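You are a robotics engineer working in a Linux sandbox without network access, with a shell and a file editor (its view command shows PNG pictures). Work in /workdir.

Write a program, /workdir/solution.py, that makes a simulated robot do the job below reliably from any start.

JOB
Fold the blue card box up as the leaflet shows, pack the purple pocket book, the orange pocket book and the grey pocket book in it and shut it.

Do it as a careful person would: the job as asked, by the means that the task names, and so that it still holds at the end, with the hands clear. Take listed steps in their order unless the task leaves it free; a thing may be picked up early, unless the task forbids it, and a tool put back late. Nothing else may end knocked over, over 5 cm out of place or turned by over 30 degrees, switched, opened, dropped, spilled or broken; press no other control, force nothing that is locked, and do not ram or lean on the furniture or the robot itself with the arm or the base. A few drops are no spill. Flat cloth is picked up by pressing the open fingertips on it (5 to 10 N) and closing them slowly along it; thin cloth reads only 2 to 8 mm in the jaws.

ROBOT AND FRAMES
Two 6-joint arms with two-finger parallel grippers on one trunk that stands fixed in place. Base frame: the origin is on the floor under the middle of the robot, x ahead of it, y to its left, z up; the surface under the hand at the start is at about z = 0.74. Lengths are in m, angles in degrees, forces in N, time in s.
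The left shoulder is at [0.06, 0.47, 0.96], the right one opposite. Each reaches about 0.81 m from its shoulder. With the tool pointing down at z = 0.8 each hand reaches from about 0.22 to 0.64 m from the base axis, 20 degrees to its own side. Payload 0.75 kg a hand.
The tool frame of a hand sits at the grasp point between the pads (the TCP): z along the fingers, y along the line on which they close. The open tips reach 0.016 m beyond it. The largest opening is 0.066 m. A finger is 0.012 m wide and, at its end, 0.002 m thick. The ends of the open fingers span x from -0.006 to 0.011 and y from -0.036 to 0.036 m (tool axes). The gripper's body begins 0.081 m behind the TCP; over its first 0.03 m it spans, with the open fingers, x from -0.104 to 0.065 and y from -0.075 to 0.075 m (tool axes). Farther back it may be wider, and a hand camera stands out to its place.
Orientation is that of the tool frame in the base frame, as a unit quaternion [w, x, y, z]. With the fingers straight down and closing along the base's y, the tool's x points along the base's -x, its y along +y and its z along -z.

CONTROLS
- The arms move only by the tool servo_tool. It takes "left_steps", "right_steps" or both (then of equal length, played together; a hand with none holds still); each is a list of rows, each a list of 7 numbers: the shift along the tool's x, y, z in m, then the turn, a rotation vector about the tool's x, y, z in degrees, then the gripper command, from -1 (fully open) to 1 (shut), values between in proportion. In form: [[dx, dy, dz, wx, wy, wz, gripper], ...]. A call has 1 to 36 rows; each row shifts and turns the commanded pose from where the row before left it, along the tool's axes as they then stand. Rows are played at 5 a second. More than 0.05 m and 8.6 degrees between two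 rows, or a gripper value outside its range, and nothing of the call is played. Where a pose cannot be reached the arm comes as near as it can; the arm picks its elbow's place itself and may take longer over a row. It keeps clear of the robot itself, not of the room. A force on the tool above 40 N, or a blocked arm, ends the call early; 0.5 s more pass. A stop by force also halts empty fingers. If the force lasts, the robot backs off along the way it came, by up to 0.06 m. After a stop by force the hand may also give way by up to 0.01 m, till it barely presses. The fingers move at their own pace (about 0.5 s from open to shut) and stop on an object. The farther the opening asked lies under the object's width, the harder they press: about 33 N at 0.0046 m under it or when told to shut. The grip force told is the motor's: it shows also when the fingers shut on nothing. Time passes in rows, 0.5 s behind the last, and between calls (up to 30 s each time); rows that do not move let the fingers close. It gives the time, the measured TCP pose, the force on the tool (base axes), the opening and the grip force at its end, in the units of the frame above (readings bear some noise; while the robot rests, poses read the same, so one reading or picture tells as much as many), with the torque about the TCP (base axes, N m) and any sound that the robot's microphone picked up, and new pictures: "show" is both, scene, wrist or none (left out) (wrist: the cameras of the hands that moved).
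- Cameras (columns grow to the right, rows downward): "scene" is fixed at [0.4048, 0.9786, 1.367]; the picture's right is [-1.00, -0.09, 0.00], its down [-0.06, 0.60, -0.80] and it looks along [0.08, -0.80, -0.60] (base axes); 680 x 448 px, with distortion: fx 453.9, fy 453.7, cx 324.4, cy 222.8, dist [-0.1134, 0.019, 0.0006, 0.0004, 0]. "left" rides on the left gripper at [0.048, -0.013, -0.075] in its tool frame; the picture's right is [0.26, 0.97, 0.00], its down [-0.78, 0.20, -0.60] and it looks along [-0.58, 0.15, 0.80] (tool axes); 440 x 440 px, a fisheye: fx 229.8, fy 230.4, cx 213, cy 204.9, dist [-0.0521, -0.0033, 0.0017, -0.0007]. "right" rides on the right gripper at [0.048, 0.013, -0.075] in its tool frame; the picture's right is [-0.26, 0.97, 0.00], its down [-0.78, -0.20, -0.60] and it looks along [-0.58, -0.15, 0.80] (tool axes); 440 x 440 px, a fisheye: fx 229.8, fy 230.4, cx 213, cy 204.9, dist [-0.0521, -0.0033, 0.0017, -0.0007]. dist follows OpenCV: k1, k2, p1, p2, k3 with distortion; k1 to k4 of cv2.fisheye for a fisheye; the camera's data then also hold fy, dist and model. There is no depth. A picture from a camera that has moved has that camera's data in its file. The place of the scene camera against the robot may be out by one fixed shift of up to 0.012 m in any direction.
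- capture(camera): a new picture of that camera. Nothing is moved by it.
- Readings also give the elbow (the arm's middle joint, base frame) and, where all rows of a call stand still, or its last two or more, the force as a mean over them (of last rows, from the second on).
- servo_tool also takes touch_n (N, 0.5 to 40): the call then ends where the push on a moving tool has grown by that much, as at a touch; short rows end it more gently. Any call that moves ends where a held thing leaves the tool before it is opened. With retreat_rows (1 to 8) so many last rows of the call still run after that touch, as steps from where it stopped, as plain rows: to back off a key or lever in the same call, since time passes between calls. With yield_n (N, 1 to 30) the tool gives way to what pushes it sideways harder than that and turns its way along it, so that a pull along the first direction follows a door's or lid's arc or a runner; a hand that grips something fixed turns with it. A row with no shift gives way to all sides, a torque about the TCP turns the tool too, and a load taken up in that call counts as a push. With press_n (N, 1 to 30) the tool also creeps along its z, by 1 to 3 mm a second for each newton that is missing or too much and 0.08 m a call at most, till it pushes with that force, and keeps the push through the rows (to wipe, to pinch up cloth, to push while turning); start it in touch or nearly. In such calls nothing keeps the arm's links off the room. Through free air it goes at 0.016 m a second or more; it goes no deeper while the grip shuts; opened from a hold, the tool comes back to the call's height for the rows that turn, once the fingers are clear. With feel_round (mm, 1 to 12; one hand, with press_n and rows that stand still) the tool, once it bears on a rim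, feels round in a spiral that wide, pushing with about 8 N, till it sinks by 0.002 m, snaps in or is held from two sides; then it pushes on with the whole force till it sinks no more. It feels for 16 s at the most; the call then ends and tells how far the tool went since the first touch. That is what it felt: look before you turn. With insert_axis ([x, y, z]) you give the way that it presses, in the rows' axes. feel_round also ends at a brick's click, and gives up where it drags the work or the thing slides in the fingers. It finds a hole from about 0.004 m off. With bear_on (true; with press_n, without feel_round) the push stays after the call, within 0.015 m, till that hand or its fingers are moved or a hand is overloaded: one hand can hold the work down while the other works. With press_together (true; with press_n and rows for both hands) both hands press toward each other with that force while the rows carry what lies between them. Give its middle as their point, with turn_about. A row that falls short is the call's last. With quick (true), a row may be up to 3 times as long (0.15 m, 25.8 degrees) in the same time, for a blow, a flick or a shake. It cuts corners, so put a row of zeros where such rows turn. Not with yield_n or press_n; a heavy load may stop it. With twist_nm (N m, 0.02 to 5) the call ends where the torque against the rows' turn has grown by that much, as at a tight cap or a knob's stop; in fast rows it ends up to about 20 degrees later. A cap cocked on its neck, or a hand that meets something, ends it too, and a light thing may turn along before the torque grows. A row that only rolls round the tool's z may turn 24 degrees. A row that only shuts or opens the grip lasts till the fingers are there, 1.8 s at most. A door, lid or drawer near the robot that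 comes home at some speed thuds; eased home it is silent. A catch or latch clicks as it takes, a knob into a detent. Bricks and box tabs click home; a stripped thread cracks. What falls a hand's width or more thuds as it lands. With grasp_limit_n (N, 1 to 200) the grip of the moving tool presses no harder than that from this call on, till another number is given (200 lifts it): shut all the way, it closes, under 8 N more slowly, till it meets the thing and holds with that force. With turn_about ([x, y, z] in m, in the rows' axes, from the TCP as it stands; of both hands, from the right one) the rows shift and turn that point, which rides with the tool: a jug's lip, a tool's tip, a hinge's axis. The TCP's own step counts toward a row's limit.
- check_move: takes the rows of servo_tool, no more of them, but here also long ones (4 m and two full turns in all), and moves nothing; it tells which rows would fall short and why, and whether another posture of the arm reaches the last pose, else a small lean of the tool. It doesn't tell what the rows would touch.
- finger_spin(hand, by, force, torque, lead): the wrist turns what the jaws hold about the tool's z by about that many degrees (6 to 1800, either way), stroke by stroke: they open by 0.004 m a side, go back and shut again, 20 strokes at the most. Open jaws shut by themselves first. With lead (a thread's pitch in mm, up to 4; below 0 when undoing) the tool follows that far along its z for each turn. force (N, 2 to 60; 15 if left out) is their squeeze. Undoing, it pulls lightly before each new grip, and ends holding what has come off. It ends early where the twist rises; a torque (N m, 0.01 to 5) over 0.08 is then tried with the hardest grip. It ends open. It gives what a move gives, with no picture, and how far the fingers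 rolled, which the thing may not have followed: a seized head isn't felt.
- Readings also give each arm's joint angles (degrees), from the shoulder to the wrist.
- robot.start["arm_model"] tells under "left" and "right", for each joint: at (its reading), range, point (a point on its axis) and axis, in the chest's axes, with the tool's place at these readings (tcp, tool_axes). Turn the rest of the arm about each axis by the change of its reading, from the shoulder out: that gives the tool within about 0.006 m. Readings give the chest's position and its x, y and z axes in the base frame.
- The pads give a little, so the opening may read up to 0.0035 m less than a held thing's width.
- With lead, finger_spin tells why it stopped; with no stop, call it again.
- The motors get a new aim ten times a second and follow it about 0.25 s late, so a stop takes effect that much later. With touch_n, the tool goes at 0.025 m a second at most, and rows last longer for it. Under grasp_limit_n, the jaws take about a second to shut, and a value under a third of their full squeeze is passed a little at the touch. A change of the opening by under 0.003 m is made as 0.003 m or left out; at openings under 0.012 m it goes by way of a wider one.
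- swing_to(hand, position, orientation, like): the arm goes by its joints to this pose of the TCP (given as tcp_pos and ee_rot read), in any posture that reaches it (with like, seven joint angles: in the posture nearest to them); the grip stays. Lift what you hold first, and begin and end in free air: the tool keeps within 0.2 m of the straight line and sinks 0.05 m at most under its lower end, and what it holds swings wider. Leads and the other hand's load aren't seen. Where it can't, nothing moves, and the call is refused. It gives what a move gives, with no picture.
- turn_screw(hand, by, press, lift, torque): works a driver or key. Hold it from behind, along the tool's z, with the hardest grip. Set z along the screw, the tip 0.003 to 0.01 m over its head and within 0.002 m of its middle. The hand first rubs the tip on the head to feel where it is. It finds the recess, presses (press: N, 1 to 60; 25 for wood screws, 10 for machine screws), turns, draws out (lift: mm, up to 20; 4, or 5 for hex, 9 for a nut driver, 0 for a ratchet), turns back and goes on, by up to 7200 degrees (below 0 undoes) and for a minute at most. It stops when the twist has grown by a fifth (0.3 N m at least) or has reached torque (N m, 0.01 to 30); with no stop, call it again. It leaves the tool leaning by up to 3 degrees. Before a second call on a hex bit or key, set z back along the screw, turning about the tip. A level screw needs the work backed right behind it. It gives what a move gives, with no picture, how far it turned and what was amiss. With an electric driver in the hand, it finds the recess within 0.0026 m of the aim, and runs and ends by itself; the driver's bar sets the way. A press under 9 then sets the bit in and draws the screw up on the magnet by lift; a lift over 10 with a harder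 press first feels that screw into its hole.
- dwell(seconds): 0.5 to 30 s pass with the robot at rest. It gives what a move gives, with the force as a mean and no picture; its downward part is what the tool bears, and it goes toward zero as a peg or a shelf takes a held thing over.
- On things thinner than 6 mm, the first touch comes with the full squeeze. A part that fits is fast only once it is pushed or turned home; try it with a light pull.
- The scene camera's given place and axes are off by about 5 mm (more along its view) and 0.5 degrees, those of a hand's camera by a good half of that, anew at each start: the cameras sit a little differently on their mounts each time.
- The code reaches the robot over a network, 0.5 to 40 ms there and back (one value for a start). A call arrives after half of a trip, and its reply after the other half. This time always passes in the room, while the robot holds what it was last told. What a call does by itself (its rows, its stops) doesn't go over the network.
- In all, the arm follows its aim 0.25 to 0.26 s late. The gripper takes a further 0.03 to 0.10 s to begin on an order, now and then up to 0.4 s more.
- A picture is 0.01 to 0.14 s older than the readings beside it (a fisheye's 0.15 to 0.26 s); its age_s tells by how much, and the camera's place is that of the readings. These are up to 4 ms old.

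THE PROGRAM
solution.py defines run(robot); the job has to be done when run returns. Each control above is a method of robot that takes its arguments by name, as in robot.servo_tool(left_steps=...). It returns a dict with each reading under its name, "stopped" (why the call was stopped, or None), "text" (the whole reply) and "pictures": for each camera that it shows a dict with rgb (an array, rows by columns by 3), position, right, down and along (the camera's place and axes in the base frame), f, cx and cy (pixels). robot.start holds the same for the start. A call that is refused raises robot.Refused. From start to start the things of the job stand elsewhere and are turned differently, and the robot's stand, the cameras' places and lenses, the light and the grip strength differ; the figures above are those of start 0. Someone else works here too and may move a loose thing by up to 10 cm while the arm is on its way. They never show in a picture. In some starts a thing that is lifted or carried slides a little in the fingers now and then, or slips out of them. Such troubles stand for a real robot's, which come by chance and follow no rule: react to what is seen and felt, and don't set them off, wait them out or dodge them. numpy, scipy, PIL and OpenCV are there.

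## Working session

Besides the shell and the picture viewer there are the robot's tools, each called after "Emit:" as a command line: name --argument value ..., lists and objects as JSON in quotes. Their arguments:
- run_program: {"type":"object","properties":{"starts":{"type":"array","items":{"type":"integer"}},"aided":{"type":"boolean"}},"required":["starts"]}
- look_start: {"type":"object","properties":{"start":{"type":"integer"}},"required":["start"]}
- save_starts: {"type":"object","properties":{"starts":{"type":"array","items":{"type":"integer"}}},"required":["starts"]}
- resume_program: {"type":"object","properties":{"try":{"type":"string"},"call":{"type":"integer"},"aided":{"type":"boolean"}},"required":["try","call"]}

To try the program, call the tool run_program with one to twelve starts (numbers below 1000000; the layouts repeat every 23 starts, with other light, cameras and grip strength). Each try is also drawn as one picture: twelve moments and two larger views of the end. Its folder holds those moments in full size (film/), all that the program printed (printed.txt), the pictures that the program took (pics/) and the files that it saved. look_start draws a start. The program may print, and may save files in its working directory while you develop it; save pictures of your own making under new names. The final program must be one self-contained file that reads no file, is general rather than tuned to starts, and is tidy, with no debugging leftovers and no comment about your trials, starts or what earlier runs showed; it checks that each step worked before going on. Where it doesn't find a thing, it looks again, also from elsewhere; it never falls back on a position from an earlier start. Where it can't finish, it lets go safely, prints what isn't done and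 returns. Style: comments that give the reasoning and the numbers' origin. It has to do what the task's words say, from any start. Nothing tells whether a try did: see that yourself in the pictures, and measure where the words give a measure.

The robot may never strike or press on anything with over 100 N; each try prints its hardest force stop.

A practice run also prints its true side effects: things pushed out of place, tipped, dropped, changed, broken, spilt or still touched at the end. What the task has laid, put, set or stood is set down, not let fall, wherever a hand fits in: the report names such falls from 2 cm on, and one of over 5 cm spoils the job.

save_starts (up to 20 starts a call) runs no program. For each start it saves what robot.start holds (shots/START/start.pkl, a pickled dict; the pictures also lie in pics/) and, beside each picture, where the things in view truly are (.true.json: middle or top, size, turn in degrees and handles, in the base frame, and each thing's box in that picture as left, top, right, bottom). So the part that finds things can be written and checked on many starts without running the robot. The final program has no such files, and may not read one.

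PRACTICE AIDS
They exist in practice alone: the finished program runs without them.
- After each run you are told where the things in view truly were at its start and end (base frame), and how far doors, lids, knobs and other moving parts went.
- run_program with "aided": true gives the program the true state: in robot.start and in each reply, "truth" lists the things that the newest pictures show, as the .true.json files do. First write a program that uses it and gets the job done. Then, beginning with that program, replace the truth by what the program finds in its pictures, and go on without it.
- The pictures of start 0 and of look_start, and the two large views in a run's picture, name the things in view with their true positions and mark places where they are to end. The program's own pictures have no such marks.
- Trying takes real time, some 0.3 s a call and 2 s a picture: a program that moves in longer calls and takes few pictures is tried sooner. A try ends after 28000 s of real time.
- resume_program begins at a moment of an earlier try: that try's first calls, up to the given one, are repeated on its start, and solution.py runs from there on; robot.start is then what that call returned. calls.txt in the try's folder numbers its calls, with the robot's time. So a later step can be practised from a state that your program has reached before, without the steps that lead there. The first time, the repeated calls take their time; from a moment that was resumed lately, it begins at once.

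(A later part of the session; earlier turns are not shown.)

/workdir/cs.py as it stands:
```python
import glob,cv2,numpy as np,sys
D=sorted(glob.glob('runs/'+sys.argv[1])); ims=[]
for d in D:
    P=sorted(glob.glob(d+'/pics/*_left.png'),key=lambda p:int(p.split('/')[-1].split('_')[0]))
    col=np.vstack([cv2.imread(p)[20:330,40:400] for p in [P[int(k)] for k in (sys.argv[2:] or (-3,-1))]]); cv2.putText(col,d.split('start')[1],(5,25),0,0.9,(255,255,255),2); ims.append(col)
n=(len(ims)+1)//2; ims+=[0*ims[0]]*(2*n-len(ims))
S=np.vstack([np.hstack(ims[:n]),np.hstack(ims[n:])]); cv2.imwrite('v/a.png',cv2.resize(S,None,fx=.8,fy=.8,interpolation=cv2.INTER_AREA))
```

```bash
cd /workdir && cmp solution.py v/final_d.py && echo same && python3 cs.py '106*' && ls runs/106_start139 runs/106_start139/pics | head -80 && cat runs/106_start139/printed.txt
```

```text
same
runs/106_start139:
calls.txt
film
film.png
pics
printed.txt
solution.py

runs/106_start139/pics:
000_left.json
000_left.png
000_right.json
000_right.png
000_scene.json
000_scene.png
003_scene.json
003_scene.png
005_left.json
005_left.png
007_left.json
007_left.png
010_left.json
010_left.png
013_left.json
013_left.png
015_left.json
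015_left.png
018_left.json
018_left.png
021_left.json
021_left.png
023_left.json
023_left.png
029_right.json
029_right.png
031_right.json
031_right.png
034_right.json
034_right.png
036_right.json
036_right.png
039_right.json
039_right.png
041_right.json
041_right.png
044_right.json
044_right.png
047_right.json
047_right.png
050_right.json
050_right.png
055_right.json
055_right.png
059_right.json
059_right.png
062_right.json
062_right.png
068_left.json
068_left.png
071_left.json
071_left.png
075_left.json
075_left.png
078_left.json
078_left.png
082_left.json
082_left.png
089_right.json
089_right.png
093_right.json
093_right.png
123_left.json
123_left.png
154_left.json
154_left.png
173_left.json
173_left.png
191_left.json
191_left.png
220_left.json
Gave up: a book lies out of reach. Not done: pack the books, fold the lid's wings and flap, shut the lid.
```

View /workdir/v/a.png

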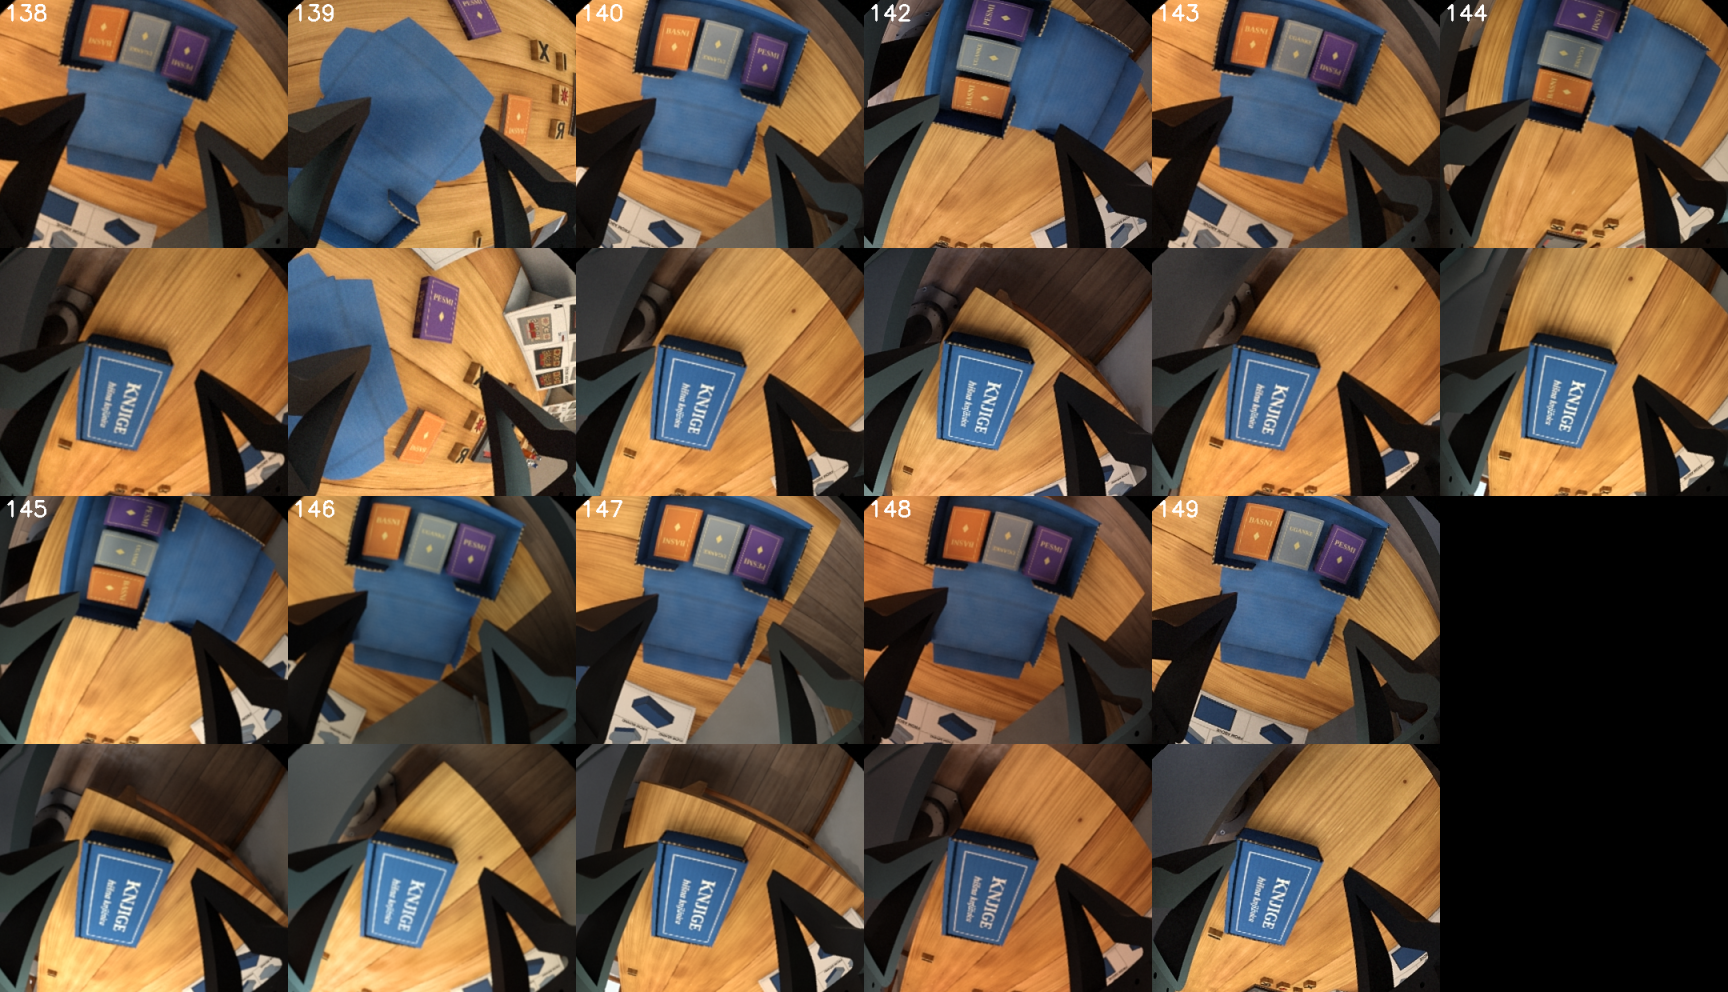

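View /workdir/runs/106_start139/film.png

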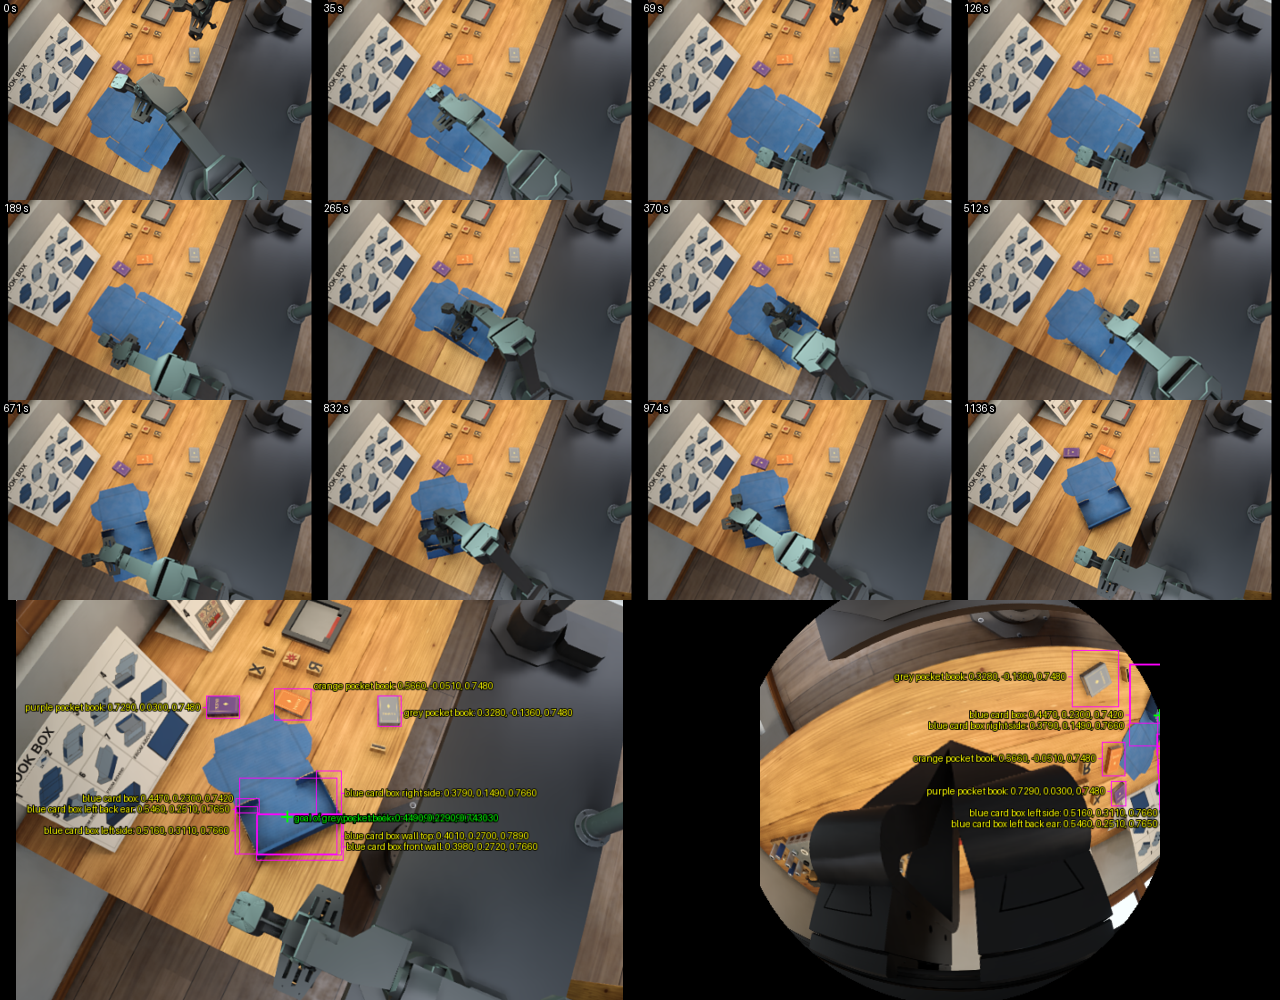

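```bash
cd /workdir && cat src/65_move.py
```

```text
# ------------------------------------------------------------------ moving the books and the box

PIVOT = 75 * Y       # about this point the half-folded box turns in the least room
# Books are carried just over the 23 mm blocks on the table, and so cannot fall far if they slip.
# At that height they go round the box's side and in between its back ears.
CARRY_HEIGHT = 34
WAY_IN = np.array([(165, 120, 0), (0, 120, 0), (0, 4, 0)])


def low_points(poses):
    """The box's middle, and the points of a hand in some poses that are low enough to meet things on the table."""
    points = np.vstack([np.zeros(3)] + [apply(T, HAND_POINTS) for T in poses])
    return points[points[:, 2] < 30]


class Mover(Bench):
    """Carrying the books, and sliding the box to where the arms can work on it."""

    def way_in(self, book, goal):
        """The places that a book passes on its way into the box."""
        x, y, _ = apply(inverse(self.box.place), book[:3, 3])
        passed = 0 if x > 110 and y < 120 else 1 if y > 110 else 2
        return [pose(goal[:3, :3], point) for point in apply(self.box.place, WAY_IN[passed:])]

    def plan_carry(self, arm, book, goal, boxed):
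        """The least tilted hold across a book that serves all the way: (hold, places to pass), or None.

        A book may be laid either way round. Only a nearly upright hand fits between the box's walls."""
        def room(hold, way):
            places = [blend(book, way[0], u) for u in (0, 1 / 3, 2 / 3)] + way
            return min(arm.ease([way[-1] @ hold]), arm.ease(up(CARRY_HEIGHT) @ T @ hold for T in places))

        # A half turn is ruled out, since the wrist might take it the other way round than planned.
        ends = [end for end in (goal, goal @ pose(rot_z(180))) if apart(book, end)[1] < 172]
        ways = [[*(self.way_in(book, end) if boxed else ()), end] for end in ends]
        tilts, sides = (range(-20, 21, 5), (-4, 0, 4)) if boxed else (range(-45, 46, 5), range(-12, 13, 3))
        for tilt, side in sorted(product(tilts, sides), key=lambda lean: abs(lean[0]) + 4 * abs(lean[1])):
            # Leaning sideways lowers one of the open fingertips, which has to stay off the table.
            height = max(6, 1.5 + WIDE / 2 * sin(abs(side)))
            holds = [tool_at(height * Z, rot_y(side) @ rot_x(tilt) @ axes(-Z, way * X)) for way in (1, -1)]
            holds = [hold for hold in holds if apply(hold, BODY)[:, 2].min() > 20 and arm.ease([book @ hold]) > 3]
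            plans = list(product(holds, ways))
            rooms = [room(*plan) for plan in plans]
            if max(rooms, default=0) > 3:
                return plans[np.argmax(rooms)]
        return None

    def room_for(self, book, places):
        """Table.room for a book, among the other books and with the box at any of `places`."""
        things = [apply(other, BOOK_CORNERS) for other in self.books.values() if other is not book]
        things += [apply(place, np.vstack(self.box.corners())) for place in places]
        return self.table.room(self.table.free, things)

    def bare_spots(self, book, places, near):
        """Where a book could lie on the table with the box at any of `places`, the nearest to `near` first."""
        room = self.room_for(book, places)
        spots = [on_table(*spot) for spot in product(range(260, 540, 20), range(-300, 241, 20), range(0, 180, 30))]
        spots.sort(key=lambda spot: np.linalg.norm(spot[:2, 3] - near))
        # The outline takes in the open fingers.
        outline = np.array([(x, y, 0) for x in (-36, 0, 36) for y in (-41, -14, 14, 41)])
        return (spot for spot in spots if room(apply(spot, outline)) > 18)

    def leaves_room(self, place, colour):
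        """Whether the box at a place leaves a bare spot at which one arm can pass a book to the other."""
        room = self.room_for(self.books.get(colour), [place])
        # A book's corners lie 49 mm from its middle. The left hand has to stand upright there; the right one may lean.
        return any(room(spot[None]) > 66 for spot in filled(np.mgrid[280:500:10, -100:200:10])
                   if self.left.radius(spot) < UPRIGHT_REACH and self.right.radius(spot) < UPRIGHT_REACH + 70)

    def plan_leg(self, book, goal, boxed):
        """The arm, hold and way of a book's next move: to its goal, or else to where the other arm takes over.

        None if there is no such move."""
        arms = (self.left, self.right)
        for arm in arms:
            plan = self.plan_carry(arm, book, goal, boxed)
            if plan:
                return (arm, *plan)
        first = [arm for arm in arms if self.plan_carry(arm, book, book, False)]
        second = [arm for arm in arms if self.plan_carry(arm, goal, goal, boxed)]
        for spot in self.bare_spots(book, [self.box.place], (380, 40)) if first else ():
            if any(self.plan_carry(arm, pose(p=12 * arm.sign * Y) @ spot, goal, boxed) for arm in second):
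                for arm in first:
                    plan = self.plan_carry(arm, book, spot, False)
                    if plan:
                        return (arm, *plan)
        return None

    def draw_in(self, colour):
        """Press the fingertips on a book that is too far off to be gripped, and drag it towards the nearer shoulder."""
        book = self.whereabouts(colour)
        arm, room = self.use(self.nearer_arm(book[1, 3])), self.room_for(book, [self.box.place])
        inward = unit((arm.shoulder - book[:3, 3]) * (1, 1, 0))
        pull = max((rot_z(turn) @ inward for turn in (0, 25, -25, 50, -50)),
                   key=lambda pull: min(room(apply(book, BOOK_CORNERS) + 30 * pull), 18))
        # This far from its middle, both fingertips are still on the cover, however it is turned.
        top, across, shift = apply(book, BOOK[2] * Z) + 12 * inward, np.cross(Z, inward), pose(p=30 * pull)
        presses = (tool_at(top, rot(across * lean) @ axes(-Z, way * across))
                   for lean in range(0, 61, 10) for way in (1, -1))
        T = next((T for T in presses
                  if arm.ease([up(30) @ T, T, shift @ T]) > 3 and apply(T, BODY)[:, 2].min() > TABLE + 40), None)
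        if T is None or room(apply(shift @ book, BOOK_CORNERS)) < 0:
            raise Failed("a book lies out of reach")
        say("draw", arm.name, np.round(T[:3, 2], 2), np.round(pull, 2))
        arm.go(up(6) @ T, self.headroom(), 30)
        arm.move(up(6) @ T, 30, speed=20, within=1.5)
        arm.follow([(T, None)], speed=2)
        # The pads grip it twice as well as the table does.
        arm.follow([(T, None), (shift @ T, None)], push=3 * pull - 8 * Z, speed=5)
        arm.rise(self.headroom())
        self.note(colour, shift @ book)

    def carry(self, arm, book, hold, way):
        """Carry a book past some places and set it down at the last. Returns where it now lies."""
        goal = way[-1]
        arm.go(up(20) @ book @ hold, self.headroom(), WIDE)
        arm.move(up(20) @ book @ hold, WIDE, speed=20, within=1.5)
        arm.follow([(book @ hold, None)], speed=6)
        arm.follow([(book @ hold, 0)], rest=5, grasp_limit_n=20)
        # Only if the box stands between the book and the first of these places is it lifted over the walls.
        rim = apply(self.box.place, self.box.rim())
        near = cdist(rim[:, :2], np.linspace(book[:2, 3], way[0][:2, 3], 30)).min(1) < (55 if len(way) != 2 else 0)
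        height = max(CARRY_HEIGHT + 6, rim[near, 2].max(initial=0) - TABLE + 18)
        start, first = arm.raised(book @ hold, height), arm.raised(way[0] @ hold, height)
        say("carry", arm.name, "gap", round(arm.gap(), 1), "h", round(height), len(way), "tilt", np.round(np.degrees(np.arcsin(hold[:2, 2]))))
        onward = [(arm.raised(T @ hold, CARRY_HEIGHT + 6), None) for T in way for _ in range(2)]
        for move in (lambda: arm.follow([(start, None)], speed=10),
                     lambda: arm.follow([(first, None)], speed=18, turn_speed=5.5),
                     lambda: arm.follow(onward, speed=12),
                     lambda: arm.move(up(8) @ goal @ hold, speed=10, within=1.5),
                     lambda: arm.follow([(up(-1) @ goal @ hold, None)], speed=3)):
            # The pads give, so a held book reads about a millimetre less than its width.
            if not 49 < arm.gap() < 57:
                raise Stopped("the book is not in the jaws")
            move()
        # The jaws open only just, since the fingers' backs may be wedged against the books beside it.
        with suppress(Stopped):
            arm.follow([(goal @ hold, arm.gap() + 3.5)], rest=2)
        arm.rise(self.headroom())
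        return goal

    def bring(self, colour, place, boxed):
        """Get a book from wherever it lies to a place on the table or, if `boxed`, to one in the box frame."""
        arm, slipped = self.nearer_arm(self.whereabouts(colour)[1, 3] + 60), False
        for count in range(16):
            goal = self.box.place @ place if boxed else place
            book = self.inspect(arm, colour, self.whereabouts(colour))
            if book is None:
                self.find_books([colour])
                arm = self.nearer_arm(self.whereabouts(colour)[1, 3])
                continue
            self.note(colour, book)
            book = self.whereabouts(colour)
            miss = np.abs(apply(inverse(goal) @ book, BOOK_CORNERS)).max(0) - BOOK / 2
            # A book that has merely dropped into its place is taken up again and set down.
            if (miss[:2] < (vec(6, 8) + max(0, count - 5) if boxed else 15)).all() and not (slipped and count < 9):
                return
            leg = self.plan_leg(book, goal, boxed)
            if not leg:
                self.attempt(self.draw_in, colour)
                continue
            seen_by, (arm, hold, way) = arm, leg
            # An arm takes a book only where its own camera has just seen it.
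            if arm is not seen_by:
                continue
            slipped = self.attempt(self.carry, arm, book, hold, way) is None
            under_hand = on_table(*apply(arm.here(), TIP)[:2], yaw_of(arm.here() @ inverse(hold)))
            # The box may have been pushed aside meanwhile, and the book's place in it with it.
            if boxed and len(way) > 1:
                self.see()
            self.note(colour, under_hand if slipped else way[-1])
        raise Failed("the %s book does not get to its place" % colour)

    def reach(self, left, options=(1, -1), right=lambda option: [], pressed=(), suits=lambda place: True):
        """Make sure that the arms can do a move, if need be by sliding the box on the table.

        `left(option)` and `right(option)` list the hands' poses in the box frame; the usual options
        are the two ways round of the jaws. `pressed` lists points that the table has to bear, and `suits`
        is a further test of the box's place. Returns the best option."""
        moves = [(option, left(option), right(option)) for option in options]
        moves = [(*move, low_points(move[1] + move[2])) for move in moves]
        bare = self.table.room(self.table.free | self.table.air)

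        def room(place, move):
            # The right hand works at the box's right side, which has to face that arm, or the arms would cross.
            if move[2] and place[1, 0] > -0.6:
                return -100
            helper = self.right.ease(place @ up(-depth) @ T for T in move[2] for depth in (0, 15))
            if helper < 0 or bare(apply(place, move[3])) < 3:
                return min(helper, -1)
            return min(helper, self.left.ease(place @ T for T in move[1]))

        def merit(move):
            # Of the options that are easy enough, the one with the least swing of the joints wins.
            ease = room(self.box.place, move)
            if ease < 8:
                return ease
            return min(ease, 25) + 10 - np.abs(self.left.joints(self.box.place @ move[1][0]) - self.left.aim).max() / 36

        def best_route(books, slack):
            # A few steps more are worth it for a place that leaves the arms more room.
            best, most, longest = None, 4, np.inf
            for route in self.routes(self.margins(books, slack)):
                if len(route) > longest or most > 12:
                    break
                ease = max(room(route[-1], move) for move in moves) if self.borne(route[-1], pressed) > 8 else 0
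                if ease > most and suits(route[-1]):
                    best, most, longest = route, ease, min(longest, len(route) + 3)
            return best

        for _ in range(10):
            move = max(moves, key=merit)
            if merit(move) > 2.5 and self.borne(self.box.place, pressed) > 0 and suits(self.box.place):
                hand = apply(self.box.place, move[3])
                offsets = [np.abs(apply(inverse(book), hand)) for book in self.books.values()]
                if all((offset > BOOK / 2 + (4, 4, 22)).any(1).all() for offset in offsets):
                    return move[0]
                self.make_way([self.box.place], [hand])
                continue
            # If there is no other way, books are moved, and then the box may brush what it should keep clear of.
            for slack, books in ((slack, books) for slack in (0, 20) for books in (self.books, {})):
                route = best_route(books, slack)
                if route:
                    break
            else:
                break
            if books is self.books:
                self.attempt(self.slide, route, slack)
            else:
                self.make_way(route, [apply(place, np.vstack(self.box.corners())) for place in route])
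            self.see()
        raise Failed("the box cannot be brought within reach")

    def keep_off(self):
        """Each stroke drags the box by a centimetre or so. If it has crept up to something, slide it back."""
        margins = self.margins(self.books, 0)
        if margins(self.box.place)[0] < -22:
            route = next((route for route in islice(self.routes(margins), 150) if margins(route[-1])[0] > 0), None)
            if route:
                with suppress(Failed):
                    self.attempt(self.slide, route)
                self.see()

    def make_way(self, route, shapes):
        """Lay the book that reaches farthest into some shapes aside, clear of the box's route."""
        colour = max(self.books, key=lambda colour: max(inside(hull(shape), p) for shape in shapes
                                                        for p in apply(self.books[colour], BOOK_CORNERS)))
        spot = next(self.bare_spots(self.books[colour], route, (330, -90)), None)
        if spot is None:
            raise Failed("there is no room on the table")
        self.bring(colour, spot, False)

    def borne(self, place, pressed=()):
        """How far the box at a place is from tipping off the table, also when it is pressed at some points."""
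        # The open box's weight centres about 30 mm behind the middle of its base. Shutting the lid
        # shifts it by as much, and any one move may drag the box by up to 25 mm more.
        spots = [(30 * Y, 55)] + [(point, 0) for point in pressed]
        return min(inside(self.table.top, apply(place, point)) - margin for point, margin in spots)

    def margins(self, books, slack):
        """A function that tells how far the box at a place is clear of other things, of the robot's
        stand and of tipping off the table."""
        rim, table = self.box.rim(), self.table
        lying = [apply(book, BOOK_CORNERS) for book in books.values()]
        rooms = table.room(table.free | table.air), table.room(np.ones_like(table.free), lying)

        def margins_at(place):
            points = apply(place, rim)
            return vec(*(room(points) - 12 + slack for room in rooms),
                       points[:, 0].min() - STAND_FRONT + 10, self.borne(place) - 5)
        return margins_at

    def routes(self, margins):
        """All ways along which the box can be slid and turned in small steps, the shortest first."""
        start, first = self.box.place, margins(self.box.place)
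        queue, seen = deque([((0, 0, 0), [start], first)]), {(0, 0, 0)}
        # Pressed on, the flat blank slides but does not turn; that takes a wall to hold it by.
        steps = np.eye(3, dtype=int)[:3 if any(self.box.angles[side] > 70 for side in SIDES) else 2]
        while queue:
            (x, y, turn), route, before = queue.popleft()
            yield route
            for cell in [(x + a, y + b, (turn + c) % 48) for a, b, c in (*steps, *-steps)]:
                if cell not in seen:
                    seen.add(cell)
                    place = pose(p=15 * vec(*cell[:2], 0)) @ start @ about(PIVOT, rot_z(7.5 * cell[2]))
                    after = margins(place)
                    # Where the box already lies too close to something, it must hardly get closer.
                    if (after >= np.where(before < 0, first - 3.5, 0)).all():
                        queue.append((cell, route + [place], after))

    def slide(self, route, slack=0, sides=SIDES):
        """Slide the box as far along a route as one sweep takes it: by a standing wall, or else by its base."""
        if self.box.lid_angle() > 120:
            raise Failed("the box is out of reach, and its lid covers the walls")
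        arm, start, margins = self.use(self.left), self.box.place, self.margins(self.books, slack)
        # A loose side stays where it is left, so it is held leaning a little inwards.
        walls = [pose(rot_z(90), WALL_MIDDLE * Y)] * self.locked
        walls += [self.box.crease(side) @ pose(rot_y(0 if self.locked else -5))
                  for side in sides if self.box.angles[side] > 70]
        holds = [wall @ tool_at(22 * Z, rot_x(tilt) @ axes(-Z, way * X))
                 for tilt in (0, -25, 25) for wall in walls for way in (1, -1)]
        gripped = bool(holds)
        holds = holds or [tool_at((0, y, CARD - 0.2), rot_z(spin) @ DOWN) for y in (45, 80) for spin in (0, 180)]
        pivot = pose(p=PIVOT)
        sweeps = [[blend(start @ pivot, goal @ pivot, u) @ inverse(pivot) for u in np.linspace(0, 1, 13)]
                  for goal in route[:0:-1] if apart(start, goal)[1] < 130]
        # A sweep over more than one step cuts the route's corners, so it is checked anew.
        least = np.minimum(margins(start), 0) - 4
        clear = (sweep for sweep in sweeps if sweep is sweeps[-1] or all((margins(T) > least).all() for T in sweep))
        plans = ((sweep, hold) for sweep in clear for hold in holds
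                 if arm.ease(place @ hold for place in (up(70) @ start, *sweep, up(70) @ sweep[-1])) > 0)
        sweep, hold = next(plans, (None, None))
        if sweep is None:
            raise Failed("the box is out of reach")
        say("slide", sweep[-1][:2, 3], round(yaw_of(sweep[-1])))
        stops, end = [(place @ hold, None) for place in sweep], sweep[-1] @ hold
        if gripped:
            self.approach(up(38) @ hold, 30)
            self.play([(hold, None)], speed=10)
            self.play([(hold, 0)], rest=2, grasp_limit_n=200)
            arm.follow(stops, speed=10, turn_speed=3)
            arm.follow([(end, 24)], rest=1)
        else:
            self.approach(up(4) @ hold, WIDE)
            self.play([(hold, None)], speed=2)
            # The pads grip the card twice as well as the table does, which resists with about 4 N.
            drag = 4 * unit((end - start @ hold)[:3, 3] + 1e-6)
            arm.follow(stops, push=drag - 10 * Z, speed=8, turn_speed=3)
        arm.follow([(end, None), (up(70) @ end, None)])
        self.box.place = sweep[-1]
```

```bash
cd /workdir && cat src/75_pack.py src/90_run.py
```

```text
# -------------------------------------------------------------------------- packing and shutting

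SPRUNG = {"back wall": 50, "lid": 50}    # where the lid springs back to, if nothing holds it


class Packer(Folder):
    """Putting the books in and shutting the lid."""

    @staticmethod
    def across(way, point, lean=0):
        """The pose with the fingertips at a point and the jaws across the box, leaning sideways."""
        return tool_at(point, rot_y(lean) @ axes(-Z, way * X))

    def spread(self):
        """Open the jaws between the two outer books, which slides them apart for the third."""
        self.use(self.left)
        way = self.reach(lambda w: [self.across(w, (0, 8, height)) for height in (80, 8)])
        self.approach(self.across(way, (0, 8, 26)), 26)
        self.play([(self.across(way, (0, 8, 9)), None)], speed=6)
        self.play([(self.across(way, (0, 8, 9)), opening) for opening in range(31, 60, 4)], rest=2)
        self.left.rise(self.headroom())

    def close_up(self, side):
        """Push an outer book back against the middle one, so that the lid's wing finds room beside it.

        The shut fingers are a wedge of 44 degrees; leaning by half of that, they slide down along the wall."""
        def path(way):
            return [self.across(way, (side * x, 8, z), -23 * side)
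                    for x, z in ((92, 62), (94, 30), (100, 26), (100, 13), (91, 13), (95, 30))]

        self.use(self.left)
        above, *down = path(self.reach(path))
        self.approach(above, 0)
        self.play([(T, 0) for T in (*down, above)], speed=5)

    def pack(self):
        """Lay the books side by side. The fingers widen upwards, so 56 mm is as far out as they go."""
        def poses(way):
            return [self.across(way, point + 45 * Z) for point in (*WAY_IN, 90 * X, -90 * X)]

        waiting = list(PACKING_ORDER)
        for x in (-55, 55, 0):
            try:
                self.reach(poses, suits=lambda place: self.leaves_room(place, waiting[0]))
            except Failed:
                # Books take up all the room between the arms, so those that need no passing on go first.
                self.reach(poses)
                waiting.sort(key=lambda colour: self.left.radius(self.whereabouts(colour)[:3, 3]) > UPRIGHT_REACH)
            if x == 0:
                self.attempt(self.spread)
            self.bring(waiting.pop(0), pose(p=(x, 8, CARD)), True)
        for side in (1, -1):
            self.attempt(self.close_up, side)
        self.see()

    @staticmethod
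    def at_lid(way, rear, lean, opening):
        """A stop of the left hand with its rear fingertip at `rear`, leaning forward by `lean`.

        It works close to the holding hand, or it would turn the box, and so it leans away from that hand."""
        R = rot_x(lean) @ rot_y(-15) @ axes(-Z, way * Y)
        return tool_at(rear + 68 * X, R, TIP + way * vec(5, opening / 2, 0)), opening

    def lifting(self, way, angle, back=0):
        """The pose that holds the flap by its faces while the back wall and lid stand at an angle."""
        lean = np.interp(angle, (35, 70), (0, 20))
        box = self.box.folded({"back wall": angle, "lid": 0, "lid flap": 90 + lean - angle})
        return self.at_lid(way, apply(box.frame("lid flap"), (0, 249, 0)) + back * Y, lean, CARD)[0]

    def pushing(self, way, angle, back=0, opening=WIDE):
        """The stop at which the rear finger pushes the lid, 24 mm from its end, to an angle with the table."""
        wall = min(0.89 * angle, 88)
        end = self.box.folded({"back wall": wall, "lid": angle - wall}).edge("lid")
        steep = max(angle, 90)
        return self.at_lid(way, end + rot_x(steep) @ vec(0, -24, -CARD / 2) + back * Y, 0, opening)

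    def tucking(self, way, wall, angle, flap, wider=0):
        """The stop at which the fingertips straddle the flap's crease.

        Towards the end the flap slides down along the front fingertip, which stays above the front wall."""
        box = self.box.folded({"back wall": wall, "lid": angle - wall, "lid flap": flap})
        # The flap's crease is at y = 230 on the blank; on a square flap the fingertips are 34.7 mm apart.
        down = np.interp(angle, (164, 170), (25, 14))
        rear = apply(box.frame("lid"), (0, 230 - np.sqrt(34.7 ** 2 - down ** 2), 0))
        front = apply(box.frame("lid flap"), (0, 230 + down, 0))
        return self.at_lid(way, rear, atan2(*(rear - front)[:0:-1]), min(WIDE, np.linalg.norm(rear - front) + wider))

    def lift_lid(self, way):
        """Lift the lid by its flap, until the back wall stays up far enough for a finger to get behind."""
        self.approach(up(26) @ self.lifting(way, 0, 12), 50)
        self.play([(self.lifting(way, 0, 12), None)], speed=8)
        self.play([(self.lifting(way, 0, 12 * u), 14 + 36 * u) for u in np.linspace(1, 0, 8)])
        self.play([(self.lifting(way, 0), 0)], rest=3, grasp_limit_n=200)
        self.rep("grip")
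        if not self.left.holds_card():
            raise Stopped("the jaws missed the flap")
        self.box.angles["back wall"] = 30
        self.play([(self.lifting(way, angle), None) for angle in np.linspace(0, 70, 15)], speed=7)
        self.rep("lift")
        self.wait(4)
        self.play([(self.lifting(way, angle), None) for angle in np.linspace(70, 32, 6)], speed=12)
        self.play([(self.lifting(way, 32), WIDE)], rest=2)
        self.play([self.pushing(way, 30, 14)], speed=15)
        self.rep("behind")

    def swing_lid(self, way, start, flap):
        """Push the lid up and over with one finger, and bend its flap square with the other."""
        self.box.angles.update(SPRUNG)
        rising = [self.pushing(way, angle) for angle in np.linspace(start, 138, 24)]
        self.play(rising, -2 * Y, speed=7, grasp_limit_n=200)
        self.rep("push")
        # The front finger has to get onto the flap's face; on its edge the lid would jam between the jaws.
        self.play([self.tucking(way, 88, 138, flap, 20)], -2 * Y, turn_speed=3)
        closing = [self.tucking(way, 88, 138, flap, wider) for wider in (12, 8, 4, 0)]
        self.play([(T, opening + 3) for T, opening in closing], -2 * Y)
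        self.rep("over")
        # Pushed at its flap, the lid draws back until the wings catch on the back ears.
        for wall, angle, bend, force in ((88, 147, flap + 8, -1), (87, 149, 68, 2), (84, 151, 82, 5)):
            self.play([self.tucking(way, wall, angle, bend)], force * Y - Z, speed=4, turn_speed=3)
            self.rep("tuck %d" % angle)

    def lower_lid(self, way, stop, push):
        """Go to a stop with the rear fingertip on the lid, which must not be forced if something is in its way."""
        self.play([stop], push, speed=3, turn_speed=3)
        if self.fingertips(way)[2] > apply(stop[0], TIP + Y * way * stop[1] / 2)[2] + 8:
            raise Stopped("the lid is stuck")

    def tuck(self, way, start):
        """Guide the flap down inside the front wall, from an angle of the lid on."""
        # Bent this far, the flap's edge passes 8 mm inside the wall, if the front finger's lag is made up.
        lag = 0
        for wall, angle, bend in ((84, 152, 96), (84, 154, 105), (84, 156, 105), (84.5, 160, 104), (85, 162, 103),
                                  (85, 164, 101), (85.5, 167, 98), (86, 170, 95)):
            if angle >= start:
                T, opening = self.tucking(way, wall, angle, bend)
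                self.lower_lid(way, (pose(p=lag * Y) @ T, opening), 6 * Y - 2 * Z)
                lag = np.clip(lag + 0.7 * (apply(T, TIP - Y * way * opening / 2) - self.fingertips(-way))[1], -3, 7)
                self.rep("tuck %d %.1f" % (angle, lag))
        self.lower_lid(way, self.pushing(way, 170, 3, 48), -4 * Z)

    def close_lid(self):
        """Bring the lid down from wherever it stands. Returns whether it went all the way."""
        angle, flap = self.box.lid_angle(), min(self.box.angles["lid flap"] - 13, 45)
        start = min(range(30, 121, 2), key=lambda a: abs(64 + 166 * cos(a) - self.box.edge("lid")[1]))
        flat, ajar = angle < 15, angle > 150

        def first(way):
            if ajar:
                return self.tucking(way, 86, min(angle, 164) - 2, 90, 20)
            return (self.lifting(way, 0, 12), 50) if flat else self.pushing(way, start, 25)

        def poses(way):
            return [up(60) @ first(way)[0], first(way)[0], self.lifting(way, 70), self.pushing(way, 90)[0],
                    self.tucking(way, 88, 138, flap)[0], self.tucking(way, 85, 164, 96)[0]]

        # Only on the front wall's end is the holding finger out of the way of both wing and flap.
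        # It lies so flat that its tip stays off the wall's top, into which it would dig.
        way = self.hold(poses, leaning_in((106, -62, 50.5), 72, 17, (-15, 0, 15)))
        if flat:
            self.lift_lid(way)
        else:
            self.approach(*first(way))
        if not ajar:
            self.swing_lid(way, start, flap)
        self.tuck(way, min(angle, 164) - 4)
        here = self.right.here()
        self.right.follow([(up(3) @ here, None), (up(5) @ here @ up(-70), None)], speed=10)
        self.rep("free")
        for angle in (174, 177, 180.5):
            self.lower_lid(way, self.pushing(way, angle, 3, 48), -5 * Z)
        self.rep("home")
        self.wait(5)
        # The shut lid is level with the front wall's top, at 51 mm.
        home = self.fingertips()[2] < 57
        self.play([(up(10) @ self.pushing(way, 180, 3, 48)[0], None)], speed=3)
        self.left.rise(self.headroom())
        self.rep("up")
        return home

    def push_back(self):
        """Both arms reach the box only near the table's front edge. If it hangs over that, push it back."""
        arm, place = self.use(self.left), self.box.place
        overhang = -min(inside(self.table.top, apply(place, (x, -64, 0))) for x in (-106, 106))
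        # The fingers' sides meet the front wall when their tips are 78 mm from the box's middle.
        paths = [[self.across(way, (0, y, 25)) for y in (-92, overhang - 73, overhang - 85)] for way in (1, -1)]
        paths = [path for path in paths if arm.ease(place @ T for T in (up(80) @ path[0], *path)) > 0]
        if overhang > 10 and paths:
            self.approach(paths[0][0], WIDE)
            self.play([(T, None) for T in paths[0]], speed=4)
            arm.rise(self.headroom())
            self.box.place = place @ pose(p=(overhang + 5) * Y)
            say("pushed", round(overhang))

    def is_shut(self):
        """A lid that is ajar shows only from the side."""
        self.see(focus=(-170, 0, 0))
        return self.box.lid_angle() > 172

    def shut(self):
        """Close the lid until it stays down. It has no catch: the springy flap holds it against the front wall."""
        for _ in range(4):
            home = self.attempt(self.close_lid)
            if self.is_shut() and home:
                self.attempt(self.push_back)
                if self.is_shut():
                    return
        raise Failed("the lid does not stay shut")


# --------------------------------------------------------------------------------------- the job

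STEPS = (("find the blank and the books", Packer.find_things),
         ("fold up the sides", Packer.fold_sides),
         ("turn in the ears", Packer.fold_ears),
         ("roll and lock the front wall", Packer.lock_front),
         ("pack the books", Packer.pack),
         ("fold the lid's wings and flap", Packer.fold_lid_edges),
         ("shut the lid", Packer.shut))


def run(robot):
    packer = Packer(robot)
    for n, (_, step) in enumerate(STEPS):
        try:
            step(packer)
        except (Failed, robot.Refused) as reason:
            print("Gave up: %s. Not done: %s." % (reason, ", ".join(what for what, _ in STEPS[n:])))
            break
    for step in (packer.get_clear, packer.left.park, packer.right.park):
        with suppress(Failed, robot.Refused):
            step()
```

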